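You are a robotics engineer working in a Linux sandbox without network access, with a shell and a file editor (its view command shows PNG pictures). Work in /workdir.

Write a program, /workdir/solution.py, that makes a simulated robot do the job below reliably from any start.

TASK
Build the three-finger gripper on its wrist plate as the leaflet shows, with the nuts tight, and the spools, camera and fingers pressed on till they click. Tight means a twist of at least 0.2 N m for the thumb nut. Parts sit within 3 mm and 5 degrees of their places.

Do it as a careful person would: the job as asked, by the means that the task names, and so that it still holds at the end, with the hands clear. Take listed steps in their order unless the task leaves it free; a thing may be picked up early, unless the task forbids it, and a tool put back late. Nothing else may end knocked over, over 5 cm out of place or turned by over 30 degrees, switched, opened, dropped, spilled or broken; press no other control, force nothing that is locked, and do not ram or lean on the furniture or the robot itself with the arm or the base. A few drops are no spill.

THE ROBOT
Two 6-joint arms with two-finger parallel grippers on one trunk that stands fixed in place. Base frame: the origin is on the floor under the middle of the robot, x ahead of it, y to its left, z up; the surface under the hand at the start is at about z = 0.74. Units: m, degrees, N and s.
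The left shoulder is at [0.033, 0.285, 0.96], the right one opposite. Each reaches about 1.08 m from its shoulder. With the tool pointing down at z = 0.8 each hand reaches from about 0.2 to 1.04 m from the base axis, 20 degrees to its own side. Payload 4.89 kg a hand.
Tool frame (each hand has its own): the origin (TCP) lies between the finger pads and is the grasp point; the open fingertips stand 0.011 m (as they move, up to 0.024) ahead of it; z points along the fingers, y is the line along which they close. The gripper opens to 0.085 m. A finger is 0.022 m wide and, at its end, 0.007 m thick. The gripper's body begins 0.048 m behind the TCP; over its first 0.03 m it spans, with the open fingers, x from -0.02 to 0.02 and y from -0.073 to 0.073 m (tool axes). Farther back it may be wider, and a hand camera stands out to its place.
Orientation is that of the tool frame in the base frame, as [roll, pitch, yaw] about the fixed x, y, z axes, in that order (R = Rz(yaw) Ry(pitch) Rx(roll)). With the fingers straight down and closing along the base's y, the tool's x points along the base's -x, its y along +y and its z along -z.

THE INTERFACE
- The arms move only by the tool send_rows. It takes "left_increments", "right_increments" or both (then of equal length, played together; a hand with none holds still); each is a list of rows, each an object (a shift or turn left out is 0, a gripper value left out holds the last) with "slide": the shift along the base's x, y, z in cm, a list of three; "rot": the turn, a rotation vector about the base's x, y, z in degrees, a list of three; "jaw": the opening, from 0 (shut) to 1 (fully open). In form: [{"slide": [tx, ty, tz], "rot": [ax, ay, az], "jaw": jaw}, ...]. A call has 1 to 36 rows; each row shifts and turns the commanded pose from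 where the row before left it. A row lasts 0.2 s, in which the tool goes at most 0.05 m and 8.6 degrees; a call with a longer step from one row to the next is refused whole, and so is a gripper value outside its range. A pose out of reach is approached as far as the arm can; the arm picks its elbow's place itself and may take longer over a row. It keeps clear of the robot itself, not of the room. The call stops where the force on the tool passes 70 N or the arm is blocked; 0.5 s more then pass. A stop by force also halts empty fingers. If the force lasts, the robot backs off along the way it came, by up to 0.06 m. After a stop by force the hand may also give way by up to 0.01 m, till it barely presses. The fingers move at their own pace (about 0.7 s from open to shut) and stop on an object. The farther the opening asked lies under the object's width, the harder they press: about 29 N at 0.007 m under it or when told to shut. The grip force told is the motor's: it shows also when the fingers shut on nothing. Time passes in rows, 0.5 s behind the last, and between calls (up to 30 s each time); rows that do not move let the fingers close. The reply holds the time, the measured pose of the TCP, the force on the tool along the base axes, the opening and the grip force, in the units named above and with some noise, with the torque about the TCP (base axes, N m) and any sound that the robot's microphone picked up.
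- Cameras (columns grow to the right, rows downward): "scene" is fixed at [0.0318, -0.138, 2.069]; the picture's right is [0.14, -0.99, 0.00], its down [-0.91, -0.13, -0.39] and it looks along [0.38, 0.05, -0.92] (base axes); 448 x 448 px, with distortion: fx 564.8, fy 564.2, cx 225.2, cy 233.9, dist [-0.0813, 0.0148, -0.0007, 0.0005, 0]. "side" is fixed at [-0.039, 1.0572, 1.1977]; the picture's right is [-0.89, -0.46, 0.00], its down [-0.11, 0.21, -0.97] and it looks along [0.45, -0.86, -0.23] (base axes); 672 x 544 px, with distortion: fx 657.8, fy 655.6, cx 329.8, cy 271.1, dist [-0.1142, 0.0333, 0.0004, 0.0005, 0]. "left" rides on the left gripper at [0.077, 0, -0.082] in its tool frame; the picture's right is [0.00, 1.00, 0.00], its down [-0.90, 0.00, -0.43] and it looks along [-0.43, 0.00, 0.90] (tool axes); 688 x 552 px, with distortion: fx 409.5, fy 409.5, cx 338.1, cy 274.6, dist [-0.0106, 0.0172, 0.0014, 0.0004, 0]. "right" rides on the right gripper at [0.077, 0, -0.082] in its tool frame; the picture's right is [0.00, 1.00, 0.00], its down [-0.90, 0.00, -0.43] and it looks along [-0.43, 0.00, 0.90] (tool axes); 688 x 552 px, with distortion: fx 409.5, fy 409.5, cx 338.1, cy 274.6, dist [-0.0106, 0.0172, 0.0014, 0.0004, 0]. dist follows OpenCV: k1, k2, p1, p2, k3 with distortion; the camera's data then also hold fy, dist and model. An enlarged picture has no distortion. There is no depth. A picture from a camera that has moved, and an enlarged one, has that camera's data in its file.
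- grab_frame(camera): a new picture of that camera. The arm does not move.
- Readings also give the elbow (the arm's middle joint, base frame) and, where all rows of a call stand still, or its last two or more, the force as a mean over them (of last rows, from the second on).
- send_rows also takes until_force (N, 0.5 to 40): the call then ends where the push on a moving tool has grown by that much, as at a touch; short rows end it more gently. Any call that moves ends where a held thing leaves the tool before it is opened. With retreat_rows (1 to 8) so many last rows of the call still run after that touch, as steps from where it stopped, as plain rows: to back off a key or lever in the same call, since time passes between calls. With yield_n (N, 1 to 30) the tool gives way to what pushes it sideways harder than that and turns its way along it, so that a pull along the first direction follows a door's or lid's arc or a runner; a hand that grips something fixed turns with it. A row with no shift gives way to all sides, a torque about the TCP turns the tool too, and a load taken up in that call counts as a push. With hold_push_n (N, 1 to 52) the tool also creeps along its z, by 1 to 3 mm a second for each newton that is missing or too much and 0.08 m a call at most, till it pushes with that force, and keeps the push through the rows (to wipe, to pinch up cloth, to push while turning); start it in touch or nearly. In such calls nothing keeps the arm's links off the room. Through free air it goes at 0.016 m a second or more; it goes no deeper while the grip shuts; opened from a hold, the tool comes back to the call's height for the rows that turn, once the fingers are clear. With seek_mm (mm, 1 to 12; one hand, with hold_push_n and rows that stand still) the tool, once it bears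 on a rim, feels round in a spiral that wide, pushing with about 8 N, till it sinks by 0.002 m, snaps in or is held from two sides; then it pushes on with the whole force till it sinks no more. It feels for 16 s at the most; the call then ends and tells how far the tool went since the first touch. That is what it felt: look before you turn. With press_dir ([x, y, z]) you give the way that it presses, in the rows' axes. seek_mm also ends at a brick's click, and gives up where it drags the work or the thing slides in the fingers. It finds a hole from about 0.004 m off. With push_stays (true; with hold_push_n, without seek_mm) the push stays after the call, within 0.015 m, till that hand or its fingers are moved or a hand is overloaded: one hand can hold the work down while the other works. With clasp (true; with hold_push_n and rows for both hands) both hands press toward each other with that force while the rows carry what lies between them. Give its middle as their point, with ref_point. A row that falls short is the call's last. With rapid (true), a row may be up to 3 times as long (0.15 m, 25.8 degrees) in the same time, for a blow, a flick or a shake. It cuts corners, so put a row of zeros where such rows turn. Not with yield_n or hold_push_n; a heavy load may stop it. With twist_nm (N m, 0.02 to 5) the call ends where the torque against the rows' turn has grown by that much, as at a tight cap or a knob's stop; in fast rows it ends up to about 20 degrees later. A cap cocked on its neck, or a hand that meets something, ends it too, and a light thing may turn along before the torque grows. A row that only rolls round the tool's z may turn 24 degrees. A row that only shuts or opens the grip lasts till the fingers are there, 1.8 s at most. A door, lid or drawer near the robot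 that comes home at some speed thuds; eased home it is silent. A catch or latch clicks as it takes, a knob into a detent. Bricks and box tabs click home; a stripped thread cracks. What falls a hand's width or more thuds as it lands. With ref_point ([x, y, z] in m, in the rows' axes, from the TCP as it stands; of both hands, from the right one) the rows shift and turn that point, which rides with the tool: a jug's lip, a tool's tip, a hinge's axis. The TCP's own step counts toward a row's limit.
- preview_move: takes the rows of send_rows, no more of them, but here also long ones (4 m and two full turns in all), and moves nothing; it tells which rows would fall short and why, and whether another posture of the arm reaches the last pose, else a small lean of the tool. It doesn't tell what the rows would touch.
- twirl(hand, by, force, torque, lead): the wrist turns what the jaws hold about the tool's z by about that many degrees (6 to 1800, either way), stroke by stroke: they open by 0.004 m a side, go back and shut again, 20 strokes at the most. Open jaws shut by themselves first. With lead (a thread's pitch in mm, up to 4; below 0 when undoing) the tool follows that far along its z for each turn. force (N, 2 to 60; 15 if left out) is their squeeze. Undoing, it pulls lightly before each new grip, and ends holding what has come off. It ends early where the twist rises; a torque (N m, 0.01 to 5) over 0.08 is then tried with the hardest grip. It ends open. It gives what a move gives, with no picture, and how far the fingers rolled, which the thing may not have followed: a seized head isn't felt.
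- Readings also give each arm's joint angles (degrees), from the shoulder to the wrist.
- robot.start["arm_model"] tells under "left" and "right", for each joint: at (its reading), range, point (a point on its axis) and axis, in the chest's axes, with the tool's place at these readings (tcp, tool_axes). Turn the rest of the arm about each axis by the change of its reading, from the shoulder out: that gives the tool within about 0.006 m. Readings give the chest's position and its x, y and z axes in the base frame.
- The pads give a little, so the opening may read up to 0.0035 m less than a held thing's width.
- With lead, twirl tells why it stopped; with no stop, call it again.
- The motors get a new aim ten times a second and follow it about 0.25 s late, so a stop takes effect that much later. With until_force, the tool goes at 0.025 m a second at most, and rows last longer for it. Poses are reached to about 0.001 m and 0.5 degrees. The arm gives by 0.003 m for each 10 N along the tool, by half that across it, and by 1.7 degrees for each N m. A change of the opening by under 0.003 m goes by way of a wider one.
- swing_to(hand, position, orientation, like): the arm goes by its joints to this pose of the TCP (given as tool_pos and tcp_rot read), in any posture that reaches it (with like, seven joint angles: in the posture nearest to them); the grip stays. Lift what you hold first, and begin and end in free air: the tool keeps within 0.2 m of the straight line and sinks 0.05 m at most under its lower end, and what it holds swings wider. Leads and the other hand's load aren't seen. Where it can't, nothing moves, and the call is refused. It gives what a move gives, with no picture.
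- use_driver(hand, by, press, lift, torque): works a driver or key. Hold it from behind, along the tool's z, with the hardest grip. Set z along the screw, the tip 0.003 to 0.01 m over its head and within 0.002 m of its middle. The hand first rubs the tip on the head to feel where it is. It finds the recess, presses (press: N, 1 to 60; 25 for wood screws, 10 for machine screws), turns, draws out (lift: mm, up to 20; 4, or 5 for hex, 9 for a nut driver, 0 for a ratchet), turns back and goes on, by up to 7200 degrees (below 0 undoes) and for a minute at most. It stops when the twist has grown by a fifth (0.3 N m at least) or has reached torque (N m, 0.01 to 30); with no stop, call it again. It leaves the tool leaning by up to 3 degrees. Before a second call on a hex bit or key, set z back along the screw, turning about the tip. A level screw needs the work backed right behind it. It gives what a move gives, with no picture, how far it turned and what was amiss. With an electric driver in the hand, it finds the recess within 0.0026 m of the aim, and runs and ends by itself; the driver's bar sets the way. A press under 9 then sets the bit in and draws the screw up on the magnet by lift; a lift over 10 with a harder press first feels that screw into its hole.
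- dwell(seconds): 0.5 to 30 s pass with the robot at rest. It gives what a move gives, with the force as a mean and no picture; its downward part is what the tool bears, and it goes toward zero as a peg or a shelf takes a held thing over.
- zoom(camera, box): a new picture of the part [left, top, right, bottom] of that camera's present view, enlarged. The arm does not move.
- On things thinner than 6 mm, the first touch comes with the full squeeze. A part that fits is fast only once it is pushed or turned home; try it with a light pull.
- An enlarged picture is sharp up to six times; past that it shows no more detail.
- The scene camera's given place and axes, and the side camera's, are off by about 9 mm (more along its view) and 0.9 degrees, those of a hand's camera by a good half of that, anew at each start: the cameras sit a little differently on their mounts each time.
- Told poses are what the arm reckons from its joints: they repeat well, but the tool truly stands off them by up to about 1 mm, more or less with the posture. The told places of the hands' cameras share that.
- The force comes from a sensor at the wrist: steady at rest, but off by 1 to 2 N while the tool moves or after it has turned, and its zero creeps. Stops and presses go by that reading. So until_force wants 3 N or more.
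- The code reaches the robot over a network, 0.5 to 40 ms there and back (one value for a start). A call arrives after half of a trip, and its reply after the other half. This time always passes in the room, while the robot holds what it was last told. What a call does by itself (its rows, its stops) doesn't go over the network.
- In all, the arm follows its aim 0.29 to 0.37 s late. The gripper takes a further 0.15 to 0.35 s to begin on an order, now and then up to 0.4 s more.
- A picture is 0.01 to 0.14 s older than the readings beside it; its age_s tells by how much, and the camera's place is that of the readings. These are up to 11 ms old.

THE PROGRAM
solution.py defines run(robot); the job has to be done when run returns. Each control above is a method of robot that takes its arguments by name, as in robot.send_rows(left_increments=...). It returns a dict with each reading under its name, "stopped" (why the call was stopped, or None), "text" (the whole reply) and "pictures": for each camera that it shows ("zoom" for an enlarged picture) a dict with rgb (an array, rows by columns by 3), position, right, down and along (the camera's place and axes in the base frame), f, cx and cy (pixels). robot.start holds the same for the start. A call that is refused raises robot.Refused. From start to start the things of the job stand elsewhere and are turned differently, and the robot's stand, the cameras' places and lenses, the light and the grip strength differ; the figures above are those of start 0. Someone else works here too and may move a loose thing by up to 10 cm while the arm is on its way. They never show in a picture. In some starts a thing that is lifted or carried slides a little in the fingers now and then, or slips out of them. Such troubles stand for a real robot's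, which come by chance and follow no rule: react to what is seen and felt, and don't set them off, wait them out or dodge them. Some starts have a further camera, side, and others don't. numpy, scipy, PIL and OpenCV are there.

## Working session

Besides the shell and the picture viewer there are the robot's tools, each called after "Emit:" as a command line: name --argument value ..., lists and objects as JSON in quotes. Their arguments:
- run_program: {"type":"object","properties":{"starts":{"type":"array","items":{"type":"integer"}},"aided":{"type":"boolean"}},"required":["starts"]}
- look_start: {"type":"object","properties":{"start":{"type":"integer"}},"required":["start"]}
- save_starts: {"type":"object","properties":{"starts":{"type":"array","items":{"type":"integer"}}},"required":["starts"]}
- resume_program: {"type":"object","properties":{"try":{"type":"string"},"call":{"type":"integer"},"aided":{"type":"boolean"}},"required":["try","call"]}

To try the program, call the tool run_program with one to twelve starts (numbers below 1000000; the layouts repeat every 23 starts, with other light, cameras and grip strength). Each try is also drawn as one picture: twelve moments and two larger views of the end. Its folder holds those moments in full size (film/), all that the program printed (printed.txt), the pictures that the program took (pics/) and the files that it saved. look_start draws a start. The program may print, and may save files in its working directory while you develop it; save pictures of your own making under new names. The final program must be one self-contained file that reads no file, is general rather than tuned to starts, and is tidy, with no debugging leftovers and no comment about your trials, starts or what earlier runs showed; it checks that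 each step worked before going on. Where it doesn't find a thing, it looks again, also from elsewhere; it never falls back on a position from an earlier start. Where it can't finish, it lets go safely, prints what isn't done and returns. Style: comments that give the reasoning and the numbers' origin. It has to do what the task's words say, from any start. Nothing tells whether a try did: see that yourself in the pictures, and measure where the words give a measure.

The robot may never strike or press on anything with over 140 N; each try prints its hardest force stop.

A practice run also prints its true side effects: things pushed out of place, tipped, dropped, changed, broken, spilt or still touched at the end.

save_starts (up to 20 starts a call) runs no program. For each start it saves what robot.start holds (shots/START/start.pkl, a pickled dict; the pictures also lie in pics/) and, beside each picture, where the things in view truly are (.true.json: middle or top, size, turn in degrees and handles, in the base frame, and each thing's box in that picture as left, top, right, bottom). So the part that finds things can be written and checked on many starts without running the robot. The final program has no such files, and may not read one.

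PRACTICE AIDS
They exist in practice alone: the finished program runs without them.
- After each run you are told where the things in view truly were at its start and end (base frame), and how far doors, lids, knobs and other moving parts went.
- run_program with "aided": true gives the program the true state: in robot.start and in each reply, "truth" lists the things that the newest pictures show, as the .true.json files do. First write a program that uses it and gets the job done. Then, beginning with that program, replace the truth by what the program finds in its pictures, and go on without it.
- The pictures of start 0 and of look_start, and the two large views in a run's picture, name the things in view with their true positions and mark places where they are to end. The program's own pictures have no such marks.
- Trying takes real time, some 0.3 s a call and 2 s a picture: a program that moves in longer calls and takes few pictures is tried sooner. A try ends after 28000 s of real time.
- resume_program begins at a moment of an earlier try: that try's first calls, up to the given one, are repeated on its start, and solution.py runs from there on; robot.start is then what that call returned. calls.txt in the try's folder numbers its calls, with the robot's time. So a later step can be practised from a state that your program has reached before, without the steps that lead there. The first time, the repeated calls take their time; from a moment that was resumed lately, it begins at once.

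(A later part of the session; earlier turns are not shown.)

```bash
cd /workdir && ls && wc -l src/*.py dbg.py && cat build.sh && cat src/a_head.py src/b_geom.py src/c_parts.py
```

```text
b1.py
b2.py
b3.py
b4.py
b5.py
build.sh
core.py
dbg.py
dev.py
exp1.py
exp_base.py
meta.py
mont.py
pfit.py
pics
runs
shots
solution.py
src
start0
t1.py
t10.py
t11.py
t2.py
t3.py
t4.py
t5.py
t6.py
t7.py
t8.py
t9.py
tmp
truth.py
vis.py
   16 src/a_head.py
  160 src/b_geom.py
  137 src/c_parts.py
  168 src/d_match.py
  138 src/e_find.py
  168 src/f_arm.py
  130 src/g_bench.py
  306 src/h_job.py
   56 dbg.py
 1279 total
#!/bin/bash
# build.sh [extra files]: core.py = the program; solution.py = the program plus extra files
cd /workdir; cat src/*.py > core.py; cat core.py "$@" > solution.py
"""Builds the three-finger gripper on its wrist plate, in the order of the leaflet.

The right hand assembles; the left one hands over what the right cannot reach. Every part is
found by its colour, located by fitting its edges to close pictures, measured again between the
fingers, fitted under force control and finally checked by height, sound and sight.

Lengths are in mm, angles in degrees and poses are 4 x 4 matrices in the base frame.
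"""
import itertools

import cv2
import numpy as np
from scipy import ndimage
from scipy.spatial import ConvexHull
from scipy.spatial.transform import Rotation


# ------------------------------------------------------------------------------------------------
# Poses and solids
# ------------------------------------------------------------------------------------------------

UP = np.array([0.0, 0.0, 1.0])


def shift(x=0.0, y=0.0, z=0.0):
    pose = np.eye(4)
    pose[:3, 3] = x, y, z
    return pose


def turn(x=0.0, y=0.0, z=0.0):
    """The turn by this rotation vector."""
    pose = np.eye(4)
    pose[:3, :3] = cv2.Rodrigues(np.radians([x, y, z]))[0]
    return pose


def inverse(pose):
    back = np.eye(4)
    back[:3, :3] = pose[:3, :3].T
    back[:3, 3] = -pose[:3, 3] @ pose[:3, :3]
    return back


def carry(pose, points):
    return np.asarray(points, float) @ pose[:3, :3].T + pose[:3, 3]


def nudged(pose, step, about=(0, 0, 0)):
    """The pose shifted by step[:3] and turned by step[3:] about a point of its own."""
    pivot = carry(pose, about)
    return shift(*(pivot + step[:3])) @ turn(*step[3:6]) @ shift(*-pivot) @ pose


def turn_between(a, b):
    return Rotation.from_matrix(b[:3, :3] @ a[:3, :3].T).as_rotvec(degrees=True)


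def heading(pose):
    return np.degrees(np.arctan2(-pose[0, 1], pose[1, 1]))


def lean(pose):
    """How far the pose's z is from pointing up."""
    return np.degrees(np.arccos(np.clip(pose[2, 2], -1, 1)))


def wrap(angle):
    return (angle + 180) % 360 - 180


def length(vectors):
    return np.linalg.norm(vectors, axis=-1)


def circle(radius, at=(0, 0), corners=32):
    angles = np.arange(corners) * 2 * np.pi / corners
    return radius * np.c_[np.cos(angles), np.sin(angles)] + at


def oblong(width, depth, at=(0, 0)):
    return np.array([[-1, -1], [1, -1], [1, 1], [-1, 1]]) * [width / 2, depth / 2] + at


def rounded(outline, radius):
    """A convex outline, given anticlockwise, with its corners rounded."""
    outline, points = np.asarray(outline, float), []
    for before, corner, after in zip(np.roll(outline, 1, 0), outline, np.roll(outline, -1, 0)):
        first = np.arctan2(before[0] - corner[0], corner[1] - before[1])
        sweep = (np.arctan2(corner[0] - after[0], after[1] - corner[1]) - first) % (2 * np.pi)
        angles = first + sweep * np.linspace(0, 1, 5)
        spokes = radius * np.c_[np.cos(angles), np.sin(angles)]
        points.append(corner - spokes[2] / np.cos(sweep / 2) + spokes)
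    return np.vstack(points)


def layers(outline, *heights):
    return np.vstack([np.c_[outline, np.full(len(outline), z)] for z in heights])


def lathe(*profile, at=(0, 0)):
    """The points of a round solid, from pairs of radius and height."""
    return np.vstack([layers(circle(radius, at), z) for radius, z in profile])


def block(xs, ys, zs):
    return np.array(list(itertools.product(xs, ys, zs)), float)


class Shape:
    """A rigid thing: convex solids as (points, tone), and closed lines on its level faces as
    (points, +1 on a face that looks up or -1 on one that looks down)."""

    def __init__(self, solids, marks=(), spacing=1.5):
        self.solids, self.marks = solids, marks
        self.corners = np.vstack([points for points, _ in solids])
        self.middle = (self.corners.min(0) + self.corners.max(0)) / 2
        self.radius = length(self.corners - self.middle).max()
        self.height = self.corners[:, 2].max()
        self.planes, edges = [], []
        for points, _ in solids:
            hull = ConvexHull(points)
            self.planes.append(np.unique(hull.equations.round(5), axis=0))
            normals = hull.equations[:, :3]
            for face, side in np.ndindex(hull.neighbors.shape):
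                other = hull.neighbors[face, side]
                if face < other and normals[face] @ normals[other] < 0.9999:
                    ends = points[np.delete(hull.simplices[face], side)]
                    edges.append((*ends, normals[face], normals[other]))
        for points, facing in marks:
            edges += [(a, b, facing * UP, facing * UP)
                      for a, b in zip(points, np.roll(points, 1, 0))]
        samples = []
        for a, b, left, right in edges:
            count = max(1, round(length(b - a) / spacing))
            samples += [(a + (b - a) * (k + 0.5) / count, (b - a) / length(b - a), left, right)
                        for k in range(count)]
        self.points, self.tangents, self.left, self.right = np.array(samples).transpose(1, 0, 2)
        # Faces that meet at over 60 degrees are lit differently enough to show their edge.
        self.crease = (self.left * self.right).sum(1) < 0.5
        self.crease |= (self.left == self.right).all(1)

    def hides(self, eye, points, grown):
        """Which sight lines from the eye to the points pass through the solids."""
        hidden = np.zeros(len(points), bool)
        for planes in self.planes:
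            start = planes[:, :3] @ eye + planes[:, 3] - grown
            rate = (points - eye) @ planes[:, :3].T + 1e-9
            crossing = -start / rate
            enters = np.where(rate < 0, crossing, 0).max(1)
            leaves = np.where(rate > 0, crossing, 1).min(1)
            hidden |= enters < np.minimum(leaves, 1)
        return hidden

    def edges_from(self, eye):
        """The numbers of the edge points that show from there: outlines, creases and marks."""
        left = ((eye - self.points) * self.left).sum(1) > 0
        right = ((eye - self.points) * self.right).sum(1) > 0
        shown = np.flatnonzero((left != right) | (left & self.crease))
        return shown[~self.hides(eye, self.points[shown], -0.1)]

    def distance(self, points):
        """How far the points are outside (a little too low off the corners)."""
        return np.min([(points @ planes[:, :3].T + planes[:, 3]).max(-1)
                       for planes in self.planes], axis=0)


def gap(some, others, enough=30.0):
    """The least room between two lists of (shape, pose); below 0 where they overlap."""
    for (a, at), (b, bt) in itertools.product(some, others):
        a_in_b = inverse(bt) @ at
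        if b.distance(carry(a_in_b, a.middle)) - a.radius < enough:
            enough = min(enough, b.distance(carry(a_in_b, a.points)).min(),
                         a.distance(carry(inverse(a_in_b), b.points[::2])).min())
    return enough


# ------------------------------------------------------------------------------------------------
# The kit. All sizes were measured on the parts, in enlarged pictures from several sides.
# ------------------------------------------------------------------------------------------------

# Both plates have this outline; y runs from the straight edge to the single stud.
OUTLINE = rounded([(-70, -45), (70, -45), (70, 30), (30, 68), (-30, 68), (-70, 30)], 12)
STUDS = [(0, 53), (-56, -28), (56, -28)]
POCKETS = [(0, 0), (-31, 0), (31, 0)]
BOSS = (0, 4)
SOCKETS = [(0, -31), (-36, 28), (36, 28)]           # the wide one, for the thumb, comes first
SHAFT = (0, 9)
SERVO_OUTLINE = np.array([(-10, -20), (10, -20), (10, 15), (5, 20), (-5, 20), (-10, 15)])
RACK_SLOTS = [(60, 0), (0, 0), (-58, 0)]
RACK_FLOOR = 4.0

# Heights on the wrist plate, from the table.
PLATE_TOP = 27.3
STUD_TOP = 89.0


def bore(radius, top):
    return [(layers(circle(radius), top), 1), (layers(circle(radius), 0), -1)]


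# Bare metal ("steel") is pale where it faces the ceiling and mirrors its surroundings elsewhere.
WRIST = Shape([(layers(OUTLINE, 12, PLATE_TOP), "dark")]
              + [(lathe((4, PLATE_TOP), (4, STUD_TOP - 3), (3, STUD_TOP), at=at), None)
                 for at in STUDS])
CLAMPED_WRIST = Shape(WRIST.solids
                      + [(layers(oblong(24, 24, (x, 0)), 0, 3), "pale") for x in (-86, 86)]
                      + [(layers(oblong(150, 52), 0, 12), None)])
RACK = Shape([(layers(rounded(oblong(166, 40), 5), 0, 14), "pale"),
              (layers(oblong(214, 24), 0, 5), None)])
# The leaflet is an A3 board that leans back on a prop.
LEAFLET = Shape([(np.vstack([block((-210, 210), [y], [z])
                             for y, z in ((0, 0), (140, 262), (190, 0))]), "pale")], spacing=6)

SERVO = Shape([(layers(SERVO_OUTLINE, 0, 26), "any"),
               (np.vstack([layers(SERVO_OUTLINE, 26, 35),
                           layers(SERVO_OUTLINE * [0.92, 0.96], 36)]), "dark"),
               (lathe((3, 36), (3, 44.2), (2.2, 45), at=SHAFT), "gold")])
SPOOL = Shape([(lathe((12, 0), (12, 3.5)), "steel"), (lathe((11.4, 3.5), (11.4, 8.5)), None),
               (lathe((12, 8.5), (12, 12)), "steel")], bore(3.2, 12))
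PILLAR = Shape([(lathe((9, 0), (9, 42)), "steel")], bore(4.5, 42))
PALM = Shape([(layers(OUTLINE, 0, 6), "dark"), (lathe((12, 6), (12, 25.7), at=BOSS), "dark")]
             + [(layers(rounded(oblong(width, 22, at), 3), 6, 15.8), "rim")
                for at, width in zip(SOCKETS, (34, 28, 28))],
             [(layers(circle(4.75, at), z), way) for at in STUDS for z, way in ((6, 1), (0, -1))])
NUT = Shape([(lathe((8.8, 0), (8.8, 10)), "gold"), (lathe((12.75, 10), (12.75, 22)), "gold")],
            bore(4.4, 22))
CAMERA = Shape([(lathe((15.5, 0), (15.5, 13), (15, 14.2), (13.8, 14.8)), "teal")],
               [(layers(circle(7), 15.4), 1), (layers(circle(12), 0), -1)])
TIP = Shape([(lathe((9.5, 0), (9.5, 21.7), (8.9, 23.1), (7.5, 23.7)), "dark")],
            [(layers(circle(5.5), 0), -1)])


def finger_shape(width):
    """A finger as it stands, with its knee toward +y."""
    foot = np.array([(3 - width / 2, -6), (width / 2 - 3, -6), (width / 2, 6), (-width / 2, 6)])
    root, knee, end = (layers(oblong(width - 0.3, depth, (0, y)), z)
                       for depth, y, z in ((13.6, 0, 10.5), (15.6, 6.5, 46.2), (13.8, 0, 77.8)))
    return Shape([(layers(foot, 0, 10.5), "red"), (np.vstack([root, knee]), "red"),
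                  (np.vstack([knee, end]), "red"), (lathe((5, 77.8), (5, 90.3), (4, 91.3)), "red")])


FINGER, THUMB = finger_shape(18), finger_shape(24)
FULL_RACK = Shape(RACK.solids + [(layers(oblong(18, 14, at), 14, 82), "red") for at in RACK_SLOTS])


class Kind:
    """A kind of part, and how it is found, held and fitted.

    tone, area: its main colour, and how many mm2 of that may show
    grips: (turn of the jaws about its z, its width between them); a round part takes any turn
    hold: where the robot's fingertips come to lie, in the part's own frame
    sinks: how far it goes from the first touch to its seat
    clicks: whether it has to be pressed past a catch
    """

    def __init__(self, name, shape, tone, area, grips, hold, sinks, clicks=False):
        self.name, self.shape, self.tone, self.area = name, shape, tone, area
        self.hold, self.sinks, self.clicks = hold, sinks, clicks
        self.round = np.isscalar(grips)
        self.grips = [(yaw, grips) for yaw in range(0, 360, 15)] if self.round else grips

    def grip(self, yaw, width, tilt=0):
        """The tool's pose in the part's frame."""
        dip = 7 * abs(np.sin(np.radians(tilt)))          # of the corner of a tilted fingertip
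        return (shift(*self.hold) @ shift(z=dip) @ turn(z=yaw) @ turn(y=tilt)
                @ shift(z=tip_ahead(width)) @ DOWN)


KINDS = {kind.name: kind for kind in (
    Kind("palm plate", PALM, "dark", (5000, 22000), [(yaw, 24) for yaw in range(0, 360, 15)],
         (*BOSS, 12), 20),
    Kind("servo", SERVO, "dark", (450, 4000), [(90, 20), (270, 20), (0, 40), (180, 40)],
         (0, 0, 18), 10),
    Kind("finger tip", TIP, "dark", (180, 1400), 19, (0, 0, 5), 13),
    Kind("thumb nut", NUT, "gold", (250, 1600), 25.5, (0, 0, 10), 12),
    Kind("camera", CAMERA, "teal", (300, 1400), 31, (0, 0, 2.5), 8, clicks=True),
    Kind("spool", SPOOL, "pale", (250, 900), 24, (0, 0, 2), 9, clicks=True),
    Kind("pillar", PILLAR, "pale", (80, 1000), 18, (0, 0, 22), 62),
    Kind("thumb", THUMB, "red", (0, 0), [(90, 24), (270, 24)], (0, 3, 44), 10, clicks=True),
    Kind("finger", FINGER, "red", (0, 0), [(90, 18), (270, 18)], (0, 3, 44), 10, clicks=True))}


def tip_ahead(opening):
    """How far the robot's fingertips stand ahead of the TCP: each rides on a 57.5 mm link."""
    return np.sqrt(57.5 ** 2 - (opening / 2 - 5.7) ** 2) - 32.9


def jaw_shapes():
    """One of the robot's fingers, from the middle of its pad's front edge; y points outward."""
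    face = np.vstack([rounded(oblong(22, 60, (0, -30)), 4.5)[10:], [(-11, -37.4), (11, -37.4)]])
    rubber, pad = (np.vstack([np.insert(face, 1, y, axis=1) for y in ys])
                   for ys in ((0, 1.3), (1.3, 6.6)))
    back = np.vstack([block((-7.5, 7.5), (6.6, 12), [-6]),
                      block((-7.5, 7.5), (6.6, 13.8), (-13, -38))])
    knuckle = np.vstack([block((-13.5, 13.5), (1.5, 15), [-38]),
                         block((-13.5, 13.5), (1.5, 30), [-45]),
                         block((-19.5, 19.5), (1.5, 42), [-70])])
    solids = [(points, None) for points in (rubber, pad, back, knuckle)]
    return Shape(solids[:2]), Shape(solids, spacing=3)


PAD, JAW = jaw_shapes()
# The rest of the hand in the tool frame: its linkage, its body, the camera and the flange.
HAND = Shape([(block((-20, 20), (-73, 73), (-90, -45)), None),
              (block((-56, 38), (-45, 45), (-145, -78)), None),
              (block((38, 104), (-20, 20), (-135, -74)), None),
              (block((-42, 42), (-42, 42), (-200, -145)), None)], spacing=8)


def jaw_poses(tool, opening):
    return [tool @ turn(z=side) @ shift(0, opening / 2, tip_ahead(opening)) for side in (0, 180)]
```

```bash
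cd /workdir && cat src/d_match.py src/e_find.py
```

```text
# ------------------------------------------------------------------------------------------------
# Pictures, and fitting shapes to their edges
# ------------------------------------------------------------------------------------------------

def sample(image, pixels):
    """The image between its pixels; pixels is (rows, columns, 2)."""
    pixels = np.asarray(pixels, np.float32)
    return cv2.remap(image, pixels[..., 0], pixels[..., 1], cv2.INTER_LINEAR,
                     borderMode=cv2.BORDER_REPLICATE)


class Picture:
    """An enlarged (so undistorted) picture. Its camera stands off the told pose by `mount`."""

    def __init__(self, data, mount):
        self.rgb = np.asarray(data["rgb"], np.float32)
        self.size = np.array(self.rgb.shape[1::-1])
        self.focal = data["f"]
        self.centre = np.array([data["cx"], data["cy"]]) - 0.5
        self.told = shift(*1000 * np.array(data["position"]))
        axes = np.array([data["right"], data["down"], data["along"]]).T
        self.told[:3, :3] = Rotation.from_matrix(axes).as_matrix()
        self.pose = self.told @ mount
        self.smooth = cv2.GaussianBlur(self.rgb, (0, 0), 1.1)
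        self.slopes = [cv2.Sobel(self.smooth, cv2.CV_32F, *way) / 8 for way in ((1, 0), (0, 1))]
        # Most of a picture is plain, so its median slope is the grain.
        self.grain = max(0.3, np.median(length(self.slopes[0][::4, ::4])))
        self.jaws = []

    def pixels(self, seen):
        """Where points, given in the camera's frame, show."""
        return seen[..., :2] / np.maximum(seen[..., 2:], 1) * self.focal + self.centre

    def project(self, points):
        return self.pixels(carry(inverse(self.pose), points))

    def locate(self, pixels, z):
        """The points at height z that show at these pixels."""
        flat = (np.asarray(pixels, float) - self.centre) / self.focal
        rays = np.insert(flat, 2, 1, axis=-1) @ self.pose[:3, :3].T
        return self.pose[:3, 3] + rays * (z - self.pose[2, 3]) / np.minimum(rays[..., 2:], -0.01)

    def contains(self, pixels, border=4):
        return ((pixels > border) & (pixels < self.size - 1 - border)).all(-1)

    def shows(self, points, cover, grown=0.8):
        """Which points are in the frame and behind neither the jaws nor the covering things."""
        shown = self.contains(self.project(points))
        for shape, pose in self.jaws + list(cover):
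            back = inverse(pose)
            eye, local = carry(back, self.pose[:3, 3]), carry(back, points)
            miss = length(np.cross(shape.middle - eye, local - eye)) / length(local - eye)
            near = shown & (miss < shape.radius + grown)
            if near.any():
                shown[near] = ~shape.hides(eye, local[near], grown)
        return shown

    def contrast(self, pixels, normals):
        """The colour's slope across an edge, at (edge points, trial places, 2)."""
        return length(sum(sample(slope, pixels) * normals[:, k, None, None]
                          for k, slope in enumerate(self.slopes)))

    def trust(self, contrast):
        """From 0 for grain to 1 for a clear edge; the strongest edges count no more than that."""
        return contrast ** 2 / (contrast ** 2 + (3.5 * self.grain) ** 2)


class Outline:
    """The edges of one shape in one picture, and where the picture has edges near them."""

    def __init__(self, picture, shape, pose, cover=()):
        self.picture = picture
        shown = shape.edges_from(carry(inverse(pose), picture.pose[:3, 3]))
        free = picture.shows(carry(pose, shape.points[shown]), cover)
        self.share = free.mean()
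        self.points, self.tangents = shape.points[shown[free]], shape.tangents[shown[free]]
        seen = carry(inverse(picture.pose) @ pose, self.points)
        self.at = picture.pixels(seen)
        along = picture.project(carry(pose, self.points + 0.1 * self.tangents)) - self.at
        self.normals = along[:, ::-1] * [1, -1] / (length(along)[:, None] + 1e-9)
        self.scale = picture.focal / max(carry(inverse(picture.pose) @ pose, shape.middle)[2], 1)
        self.found, self.weights = self.at, np.zeros(len(self.at))

    def slide(self, reach):
        """Shifts the whole outline to where it lies on the most edges."""
        steps = np.arange(-reach * self.scale, reach * self.scale, max(1.5, reach * self.scale / 25))
        trials = np.array(list(itertools.product(steps, steps)))
        some = slice(None, None, 1 + len(self.at) // 150)
        contrast = self.picture.contrast(self.at[some, None] + trials, self.normals[some])
        score = np.log1p(contrast / (3.5 * self.picture.grain)).mean(0)
        score *= 1 - 0.1 * (length(trials) / (reach * self.scale)) ** 2
        self.found, self.weights = self.at + trials[score.argmax()], np.ones(len(self.at))

    def snap(self, reach):
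        """Finds, across the outline at each point, the best edge within reach."""
        span = max(2.5, reach * self.scale)
        steps = np.arange(-np.ceil(span) - 1, np.ceil(span) + 2)
        trials = self.at[:, None] + steps[:, None] * self.normals[:, None]
        contrast = self.picture.contrast(trials, self.normals)
        before, here, after = contrast[:, :-2], contrast[:, 1:-1], contrast[:, 2:]
        peaks = here * ((here >= before) & (here > after))
        best = (np.sqrt(peaks) * np.exp(-0.5 * (steps[1:-1] / span) ** 2)).argmax(1)
        pick = np.arange(len(best)), best
        bend = np.minimum(before[pick] - 2 * here[pick] + after[pick], -1e-6)
        offset = steps[1:-1][best] + np.clip((before[pick] - after[pick]) / (2 * bend), -1, 1)
        self.found = self.at + offset[:, None] * self.normals
        self.weights = self.picture.trust(peaks[pick])

    def misses(self, pose):
        """How far, in mm, the shape at this pose is from the edges found."""
        now = self.picture.project(carry(pose, self.points))
        return ((now - self.found) * self.normals).sum(1) / self.scale

    def support(self):
        """The share of the outline that lies on an edge of the picture."""
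        if len(self.at) < 8:
            return 0.0
        self.snap(0.6)
        off = length(self.found - self.at) / max(1.2, 0.45 * self.scale)
        return float(np.mean(self.weights / (1 + off ** 4)))


def adjust(sights, spread, search, reaches=(1.5, 0.8, 0.5), numbers=0.0):
    """Finds the numbers that put shapes on their pictures' edges.

    sights(numbers) lists (picture, shape, pose, cover); `spread` is how far from 0 each number
    is expected to be, and `search` how far off the shapes may show at first.
    """
    spread = np.asarray(spread, float)
    free = np.flatnonzero(spread)
    numbers = numbers + np.zeros(len(spread))
    for stage, reach in enumerate((search,) + tuple(reaches)):
        if not reach:
            continue
        outlines = [Outline(*sight) for sight in sights(numbers)]
        for outline in outlines:
            if len(outline.at):
                outline.snap(reach) if stage else outline.slide(reach)

        def misses(trial):
            return np.concatenate([outline.misses(sight[2])
                                   for outline, sight in zip(outlines, sights(trial))])

        # Neighbouring points err alike, so an outline counts as at most 60 readings. They are
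        # good to 0.15 mm in the end, and worse while wrong edges are within reach.
        error = 0.6 * (reach - 0.25) if stage else 0.1 * reach
        trust = np.concatenate([o.weights * 60 / max(60, len(o.at)) for o in outlines]) / error ** 2
        miss = misses(numbers)
        slopes = np.array([(misses(numbers + 0.01 * spread * (np.arange(len(spread)) == k)) - miss)
                           / 0.01 for k in free]).T
        step = np.zeros(len(free))
        for _ in range(5):
            weighted = slopes.T * trust / (1 + ((miss + slopes @ step) / (0.4 * reach)) ** 2)
            step = np.linalg.solve(weighted @ slopes + np.eye(len(free)),
                                   -weighted @ miss - numbers[free] / spread[free])
        numbers[free] += step * spread[free]
    return numbers


def fit(pictures, shape, pose, spread, search, cover=(), about=None, **options):
    """The pose near the given one that suits the pictures best, and its support in them."""
    about = shape.middle if about is None else about
    step = adjust(lambda s: [(p, shape, nudged(pose, s, about), cover) for p in pictures],
                  spread, search, **options)
    pose = nudged(pose, step, about)
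    return pose, np.mean([Outline(p, shape, pose, cover).support() for p in pictures])


# ------------------------------------------------------------------------------------------------
# Finding things by their colours
# ------------------------------------------------------------------------------------------------

def ramp(values, none, full):
    return np.clip((values - none) / (full - none), 0, 1).astype(np.float32)


def table_colour(picture):
    """The commonest warm colour: the bare wood. Colours are judged against it, which takes out
    the light and the camera's cast."""
    rgb = picture.smooth[::3, ::3].reshape(-1, 3) + 4
    red, blue = np.log(rgb[:, 0] / rgb[:, 1]), np.log(rgb[:, 2] / rgb[:, 1])
    warm = (rgb[:, 1] > 50) & (red - blue > 0.2) & (red - blue < 0.8) & (abs(red - 0.1) < 0.2)
    if warm.mean() < 0.03:
        return None
    counts, edges = np.histogram(blue[warm], 45, (-0.7, 0.2))
    mode = edges[ndimage.gaussian_filter1d(counts * 1.0, 1).argmax()] + 0.01
    return np.median(rgb[warm & (abs(blue - mode) < 0.05)], axis=0)


def tone_maps(picture, wood):
    """For each tone, how well each pixel has it, from 0 to 1."""
    relative = (picture.smooth + 4) / wood
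    red, blue = (np.log(relative[..., k] / relative[..., 1]) for k in (0, 2))
    light = relative.mean(2)
    bare = ramp(abs(red), 0.12, 0.07) * ramp(blue, 0.13, 0.08) * ramp(blue, -0.22, -0.14)
    # The lamps light the table unevenly, so brightness is set against the wood nearby.
    lit = (bare * (light > 0.6))[::8, ::8] + 1e-4
    nearby = ndimage.gaussian_filter(lit * (light[::8, ::8] - 1) * (lit > 0.01), 8)
    light = light / cv2.resize(1 + nearby / ndimage.gaussian_filter(lit, 8), tuple(picture.size))
    plain = ramp(abs(red + 0.08), 0.3, 0.2)
    return {"any": 1 - bare * ramp(light, 0.42, 0.52),
            "dark": ramp(light - 0.4 * blue.clip(0, 0.3), 0.52, 0.4) * plain * ramp(blue, -0.4, -0.25),
            "pale": ramp(light, 0.5, 0.62) * ramp(blue, 0.07, 0.15) * ramp(blue, 0.7, 0.55) * plain,
            "gold": ramp(blue, -0.2, -0.4) * ramp(red, -0.04, 0.03) * ramp(red, 0.6, 0.45),
            "red": ramp(red, 0.35, 0.55) * ramp(blue, -0.2, -0.05),
            "teal": ramp(red, -0.35, -0.55) * ramp(blue, 0.6, 0.45) * ramp(blue, 0, 0.1)}


def fill(canvas, pixels, value):
    hull = cv2.convexHull(np.round(np.clip(pixels, -5000, 5000) * 16).astype(np.int32))
    cv2.fillConvexPoly(canvas, hull, value, shift=4)


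def paint(picture, shape, pose):
    """How the shape would look: the corner of its patch in the picture, and masks for its tones,
    for its holes and for a halo round it."""
    scale = picture.focal / length(carry(pose, shape.middle) - picture.pose[:3, 3])
    gap, halo = 1 + round(scale), 4 + round(3 * scale)
    extent = picture.project(carry(pose, shape.corners)).clip(-300, picture.size + 300)
    corner = np.floor(extent.min(0)).astype(int) - halo
    canvas = np.zeros((np.ceil(extent.max(0)).astype(int) + halo + 1 - corner)[::-1], np.uint8)
    tones = ["", None, "hole", "dark", "pale", "gold", "red", "teal", "any"]
    placed = [(carry(pose, points), tone) for points, tone in shape.solids]
    top = max(points[:, 2].max() for points, _ in placed)
    for points, tone in sorted(placed, key=lambda solid: solid[0][:, 2].max()):
        fill(canvas, picture.project(points) - corner, tones.index(tone if tone in tones else None))
        if tone in ("steel", "rim"):
            upper = points[points[:, 2] > (top if tone == "steel" else points[:, 2].max()) - 2]
            if len(upper):
                fill(canvas, picture.project(upper) - corner, tones.index("pale"))
            if tone == "rim":
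                fill(canvas, picture.project(0.7 * upper + 0.3 * upper.mean(0)) - corner, 1)
    for points, facing in shape.marks:
        if facing * pose[2, 2] > 0.7 and shape.solids[0][1] == "steel":
            fill(canvas, picture.project(carry(pose, points)) - corner, tones.index("hole"))
    away = cv2.distanceTransform((canvas == 0).astype(np.uint8), cv2.DIST_L2, 3)
    masks = {tone: canvas == k for k, tone in enumerate(tones) if tone}
    masks["halo"] = (away > gap) & (away <= halo)
    # A sliver is lost in the lens's blur.
    return corner, {tone: mask.astype(np.float32) for tone, mask in masks.items()
                    if ndimage.binary_erosion(mask).any()}


class Tones:
    """A picture's tones, less what things already known account for."""

    def __init__(self, picture, wood):
        self.picture = picture
        self.maps = tone_maps(picture, wood)
        self.open = np.ones(picture.rgb.shape[:2], np.float32)
        self.cover = []
        for shape, pose in picture.jaws:
            self.explain(shape, pose)

    def explain(self, shape, pose):
        self.cover.append((shape, pose))
        covered = np.zeros(self.open.shape, np.uint8)
        for points, _ in shape.solids:
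            seen = carry(inverse(self.picture.pose) @ pose, points)
            if seen[:, 2].min() > 5:
                fill(covered, self.picture.pixels(seen), 1)
        self.open[cv2.dilate(covered, np.ones((5, 5))) > 0] = 0

    def spots(self, tone, z):
        """The patches of a tone that are not specks: each one's middle, radius and area."""
        _, _, boxes, middles = cv2.connectedComponentsWithStats(
            (self.maps[tone] * self.open > 0.5).astype(np.uint8))
        points = self.picture.locate(middles[1:], z)
        scales = self.picture.focal / carry(inverse(self.picture.pose), points)[:, 2]
        return [(point, box[2:4].max() / 2 / scale, box[4] / scale ** 2)
                for point, box, scale in zip(points, boxes[1:], scales) if box[4] > 60 * scale ** 2]

    def compare(self, shape, pose, tone, reach=0.0):
        """How well the shape's colours suit the picture, from 0 to 1, at the best place within
        reach, and its pose there. `tone` is its main one, which holes and halo must lack."""
        corner, masks = paint(self.picture, shape, pose)
        if tone not in masks:
            return 0.0, pose
        middle = carry(pose, shape.middle)
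        span = round(reach * self.picture.focal / length(middle - self.picture.pose[:3, 3]))
        size = np.array(masks[tone].shape[::-1]) + 2 * span
        window = np.float32([[1, 0, span - corner[0]], [0, 1, span - corner[1]]])
        opening = cv2.warpAffine(self.open, window, tuple(size))
        total, weights = 0.0, 0.0
        for name, mask in masks.items():
            has = cv2.warpAffine(self.maps.get(name, self.maps[tone]), window, tuple(size))
            agrees, shown = (cv2.matchTemplate(image * opening, mask / mask.sum(), cv2.TM_CCORR)
                             for image in (has if name in self.maps else 1 - has, 1))
            # What is hidden tells nothing, but the main tone has to be seen.
            doubt = 0.5 * (1 - shown) if name == tone else 0.02
            share = (agrees + (0.2 if name == tone else 0.6) * doubt) / (shown + doubt)
            weight = 2 if name == tone else 0.5 if name == "hole" else 1
            total, weights = total + weight * np.log(share.clip(0.02, 1)), weights + weight
        row, column = np.unravel_index(total.argmax(), total.shape)
        pixel = self.picture.project(middle) + [column - span, row - span]
        moved = self.picture.locate(pixel, middle[2]) - middle
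        return float(np.exp(total.max() / weights)), shift(*moved) @ pose

    def best(self, shape, tone, spot, reach, rests, step):
        """The best of the resting poses at a spot, over all headings."""
        trials = [shift(*spot[:2]) @ turn(z=angle) @ shift(*-carry(rest, shape.middle)[:2]) @ rest
                  for rest in rests for angle in np.arange(0, 360, step)]
        return sorted((self.compare(shape, pose, tone, reach) for pose in trials),
                      key=lambda found: -found[0])
```

```bash
cd /workdir && cat src/f_arm.py src/g_bench.py
```

```text
# ------------------------------------------------------------------------------------------------
# The arms
# ------------------------------------------------------------------------------------------------

DOWN = turn(y=180)          # fingers down, the hand's camera looking ahead
HAND_CAMERA = shift(77, 0, -81.3) @ turn(y=-25.48) @ turn(z=90)
FULL_OPENING = 85.0
PAD_GIVE = 0.3              # the pads stand this much wider than the opening reads


class Setback(Exception):
    """A step did not work; it may be tried again."""


class Dropped(Setback):
    """The part is no longer between the fingers."""


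def pointing_down(point, yaw):
    return shift(*point) @ turn(z=yaw) @ DOWN


def raised(pose, z):
    return shift(z=z - pose[2, 3]) @ pose


def line(start, goal, step=45.0):
    """Poses for rows along a straight line; a row may go 50 mm and turn 8.6 degrees."""
    move = np.r_[goal[:3, 3] - start[:3, 3], turn_between(start, goal)]
    count = int(max(length(move[:3]) / step, length(move[3:]) / 8)) + 1
    return [nudged(start, move * (k + 1) / count) for k in range(count)]


class Arm:
    """One arm with its gripper and camera."""

    def __init__(self, robot, name):
        self.robot, self.name, self.reply = robot, name, robot.start
        self.side = 1 if name == "left" else -1
        self.base = 1000 * np.add(robot.start["chest position"],
                                  robot.start["arm_model"][name]["point"][0])
        self.lens = robot.start["pictures"][name]
        self.mount, self.bias = np.eye(4), np.zeros(6)
        self.asked, self.heard = self.opening, ""
        self.wood = self.plate = None
        # Out of the other arm's way and of the scene camera's view of the work.
        self.rest = pointing_down(self.base + [360, 180 * self.side, 160], 0)

    @property
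    def pose(self):
        pose = shift(*1000 * np.array(self.reply[self.name + "_tool_pos"]))
        angles = self.reply[self.name + "_tcp_rot"]
        pose[:3, :3] = Rotation.from_euler("xyz", angles, degrees=True).as_matrix()
        return nudged(pose, self.bias)

    @property
    def opening(self):
        return 1000 * self.reply[self.name + "_grip_width"]

    @property
    def force(self):
        return np.array(self.reply[self.name + "_wrist_force"])

    def bearing(self, point):
        """Where the arm heads when its wrist is at this point: the wrist is 127 mm to one side."""
        x, y = np.asarray(point)[:2] - self.base[:2]
        return np.degrees(np.arctan2(y, x) + self.side * np.arcsin(127 / max(np.hypot(x, y), 127)))

    def posture(self, pose):
        """How far the pose is inside the arm's range (in mm or degrees, whichever is nearer its
        end), and points along the wrist and forearm. The lengths are those of the arm model."""
        wrist = carry(pose, (0, 0, -242))
        out, across = turn(z=self.bearing(wrist))[:3, :2].T
        axis = np.cross(pose[:3, 2], across)
        bend = np.degrees(np.arcsin(min(length(axis), 1)))
        axis = axis / max(length(axis), 1e-6)
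        fore = wrist - 100 * axis + 127 * self.side * across
        ahead, above = (fore - self.base) @ out, fore[2] - self.base[2]
        span = np.hypot(ahead, above)
        roll = np.degrees(np.arccos(np.clip(-pose[:3, 0] @ axis, -1, 1)))
        slack = min(808 - span, span - 135, ahead - 60, bend - 25, 170 - roll)
        rise = np.arctan2(above, ahead) + np.arccos(
            np.clip((span ** 2 + 425 ** 2 - 392 ** 2) / (2 * 425 * span), -1, 1))
        elbow = self.base + 425 * (np.cos(rise) * out + np.sin(rise) * UP)
        return slack, np.vstack([wrist, wrist - 100 * axis, np.linspace(fore, elbow, 5)])

    def room(self, pose, opening, things, enough=30.0):
        """The least room between the arm at this pose and the things. The bulky parts, which are
        known only roughly, get a margin: the arm's joints are 60 mm in radius."""
        jaws = gap([(JAW, jaw) for jaw in jaw_poses(pose, opening)], things, enough)
        hand = gap([(HAND, pose)], things, enough + 5) - 5
        bones = self.posture(pose)[1]
        return min([jaws, hand] + [shape.distance(carry(inverse(at), bones)).min() - 72
                                   for shape, at in things])

    def sweep(self, start, goal):
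        """Poses for rows that go round the arm's base and keep the wrist within its turn."""
        def numbers(pose):
            x, y, z = pose[:3, 3] - self.base
            tilt = Rotation.align_vectors([pose[:3, 2]], [-UP])[0].as_rotvec(degrees=True)
            bearing = self.bearing(carry(pose, (0, 0, -242)))
            yaw = bearing + wrap(heading(turn(*-tilt) @ pose) - bearing)
            return np.array([np.degrees(np.arctan2(y, x)), np.hypot(x, y), z, yaw, *tilt])

        def pose_of(angle, radius, z, yaw, *tilt):
            point = self.base + carry(turn(z=angle), (radius, 0, z))
            return shift(*point) @ turn(*tilt) @ turn(z=yaw) @ DOWN

        first, last = numbers(start), numbers(goal)
        change = abs(last - first)
        way = length([np.radians(change[0]) * max(first[1], last[1]), change[1], change[2]])
        count = int(max(way / 45, (change[3] + length(change[4:])) / 8.3)) + 1
        return [pose_of(*row) for row in np.linspace(first, last, count + 1)[1:]]

    def told(self, reply):
        """Takes in a reply. Returns whether the call ended early, in a way that was asked for."""
        self.reply, why = reply, reply["stopped"] or ""
        self.heard += str(reply.get("heard", ""))
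        if "left the tool" in why:
            raise Dropped("it slipped out of the fingers")
        if "passed its limit" in why or "blocked" in why:
            raise Setback(why)
        return bool(why)

    def follow(self, path, opening=None, **options):
        """Plays the poses as rows. Returns whether the touch asked for ended them."""
        for first in range(0, len(path), 36):
            poses = [self.pose] + path[first:first + 36]
            rows = [{"slide": ((b[:3, 3] - a[:3, 3]) / 10).tolist(),
                     "rot": turn_between(a, b).round(6).tolist()} for a, b in zip(poses, poses[1:])]
            if opening is not None and opening != self.asked:
                rows[0]["jaw"], self.asked = min(opening / FULL_OPENING, 1.0), opening
            if self.told(self.robot.send_rows(**{self.name + "_increments": rows}, **options)):
                return True
        return False

    def move(self, goal, step=45.0, **options):
        return self.follow(line(self.pose, goal, step), **options)

    def lift(self, height):
        self.move(shift(z=height) @ self.pose)

    def lower(self, stages, force=6.0):
        """Goes straight down till it meets that force. Each stage is a way and its step per row:
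        the arm stops 0.3 s late, which adds about 5 N for each mm of step."""
        depths = np.cumsum([way / np.ceil(way / step) for way, step in stages if way > 0
                            for _ in np.arange(np.ceil(way / step))])
        return self.follow([shift(z=-depth) @ self.pose for depth in depths], until_force=force)

    def open_to(self, opening):
        self.follow([self.pose], opening)

    def picture(self, point, width):
        """A picture about that wide round the point, enlarged as far as it stays sharp."""
        seen = carry(inverse(self.pose @ HAND_CAMERA @ self.mount), point)
        scale = self.lens["f"] / max(seen[2], 1)
        size = np.array(self.lens["rgb"].shape[1::-1])
        half = size / 2 * np.clip(width * scale / size[0], 1 / 6, 1)
        middle = np.clip(seen[:2] * scale + [self.lens["cx"], self.lens["cy"]], half, size - half)
        reply = self.robot.zoom(camera=self.name, box=np.r_[middle - half, middle + half].tolist())
        picture = Picture(reply["pictures"]["zoom"], self.mount)
        # The tool's readings stand up to 1 mm off its camera's; bring them into line.
        tool = picture.told @ inverse(HAND_CAMERA)
        self.bias = self.bias + np.r_[(tool - self.pose)[:3, 3], turn_between(self.pose, tool)]
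        picture.jaws = [(JAW, jaw) for jaw in jaw_poses(tool, self.opening + PAD_GIVE)]
        return picture



# ------------------------------------------------------------------------------------------------
# What stands on the bench
# ------------------------------------------------------------------------------------------------

TABLE = 740.0


class Part:
    def __init__(self, kind, pose):
        self.kind, self.pose = kind, pose

    @property
    def body(self):
        return self.kind.shape, self.pose

    @property
    def middle(self):
        return carry(self.pose, self.kind.shape.middle)


def guesses(tones, tone, spot, radius, area):
    """The kinds and poses that might explain a patch of colour."""
    for kind in KINDS.values():
        if kind.tone == tone and kind.area[0] < area < kind.area[1]:
            poses = tones.best(kind.shape, tone, spot, 0.6 * radius + 12, [shift(z=TABLE)],
                               360 if kind.round else 12)
            yield from ((kind, pose) for score, pose in poses[:2] if score > 0.5)


def judge(tones, kind, pose):
    """Fits a guess to the picture's edges. Returns a score, over 1 for a true part, and the part."""
    picture, shape = tones.picture, kind.shape
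    turns = not kind.round or 45 < lean(pose) < 135
    pose, support = fit([picture], shape, pose, [4, 4, 0, 0, 0, 10 * turns], 0, tones.cover,
                        reaches=(4, 2.5, 1.5, 0.8, 0.5))
    if (Outline(picture, shape, pose, tones.cover).share < 0.5
            or not picture.contains(picture.project(carry(pose, shape.corners))).all()
            or gap([(shape, pose)], tones.cover, 0) < -4):
        return 0.0, None
    # Bare metal mirrors the wood, so its sides show hardly any edge.
    enough = 0.36 if kind.tone == "pale" else 0.52
    return support * tones.compare(shape, pose, kind.tone)[0] / enough, Part(kind, pose)


class Bench:
    """The poses of the wrist plate, the rack and the leaflet, the loose parts, the parts that are
    fitted (in the plate's frame) and whatever else is in the way."""

    def __init__(self):
        self.plate = self.rack = self.leaflet = None
        self.loose, self.fitted, self.clutter = [], [], []

    def assembly(self):
        return [(part.kind.shape, self.plate @ part.pose) for part in self.fitted]

    def fixtures(self):
        return [(CLAMPED_WRIST, self.plate), (RACK, self.rack), (LEAFLET, self.leaflet)]

    def obstacles(self, without=None):
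        return (self.fixtures() + self.assembly() + self.clutter
                + [part.body for part in self.loose if part is not without])

    def overview(self, picture):
        """Finds the plate, the rack and the leaflet in the scene camera's picture."""
        tones = Tones(picture, table_colour(picture))
        centre, upright = picture.locate(picture.size / 2, TABLE), [shift(z=TABLE)]
        plate_score, self.plate = tones.best(CLAMPED_WRIST, "dark", centre, 400, upright, 10)[0]
        tones.explain(CLAMPED_WRIST, self.plate)
        rack_score, self.rack = tones.best(FULL_RACK, "red", centre, 400, upright, 10)[0]
        # The leaflet stands beyond the plate and faces the robot.
        beyond = shift(self.plate[0, 3] + 220, self.plate[1, 3], TABLE)
        trials = [tones.compare(LEAFLET, beyond @ turn(z=angle - 90), "pale", 200)
                  for angle in range(-25, 26, 5)]
        self.leaflet = fit([picture], LEAFLET, max(trials, key=lambda trial: trial[0])[1],
                           [20, 20, 0, 0, 0, 5], 0, reaches=(20, 12, 8, 5, 3))[0]
        return plate_score > 0.7 and rack_score > 0.5

    def move_plate(self, plate):
        """The scene camera errs alike for all three fixtures, so they are corrected together."""
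        error = shift(*(plate - self.plate)[:2, 3])
        self.plate, self.rack, self.leaflet = plate, error @ self.rack, error @ self.leaflet

    def refine(self, pictures):
        """Fits the rack and the leaflet to pictures from the hands."""
        self.rack = fit(pictures, RACK, self.rack, [6, 6, 0, 0, 0, 3], 0, reaches=(8, 6, 3, 1.5))[0]
        self.leaflet = fit(pictures, LEAFLET, self.leaflet, [12, 12, 0, 0, 0, 3], 0,
                           reaches=(20, 15, 10, 6, 3))[0]

    def notice(self, picture, wood):
        """Brings the loose parts up to date with a picture. Returns those that it shows."""
        tones = Tones(picture, wood)
        for body in [(CLAMPED_WRIST, self.plate), (LEAFLET, self.leaflet)] + self.assembly():
            tones.explain(*body)
        seen, hidden = [], []

        def accept(trials):
            score, part = max((judge(tones, *trial) for trial in trials),
                              key=lambda found: found[0], default=(0, None))
            if score > 1:
                seen.append(part)
                tones.explain(*part.body)
            return score > 1

        for part in sorted(self.loose, key=lambda part: -part.kind.shape.height):
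            shown = picture.shows(carry(part.pose, part.kind.shape.corners), tones.cover, 0).mean()
            colour, pose = tones.compare(*part.body, part.kind.tone, 5) if shown else (0, None)
            if colour > 0.5 and accept([(part.kind, pose)]):
                continue
            if colour > 0.5 and shown < 1:
                tones.explain(*part.body)
            if colour > 0.5 or shown < 0.7:
                hidden.append(part)
        for slot in RACK_SLOTS:
            foot = self.rack @ shift(*slot, RACK_FLOOR)
            if (picture.contains(picture.project(foot[:3, 3]))
                    and all(length((part.pose - foot)[:3, 3]) > 20 for part in seen + hidden)):
                accept((kind, tones.compare(kind.shape, foot @ turn(z=facing), "red", 8)[1])
                       for kind in (KINDS["thumb"], KINDS["finger"]) for facing in (0, 180))
        tones.explain(RACK, self.rack)
        for tone in ("dark", "gold", "teal", "pale"):
            tried = []
            while spots := [spot for spot in tones.spots(tone, TABLE + 20) if spot[2] not in tried]:
                spot = max(spots, key=lambda spot: spot[2])
                tried.append(spot[2])
                accept(guesses(tones, tone, *spot))
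        self.loose = seen + [part for part in hidden
                             if all(length(part.middle - other.middle) > 16 for other in seen)]
        return seen
```

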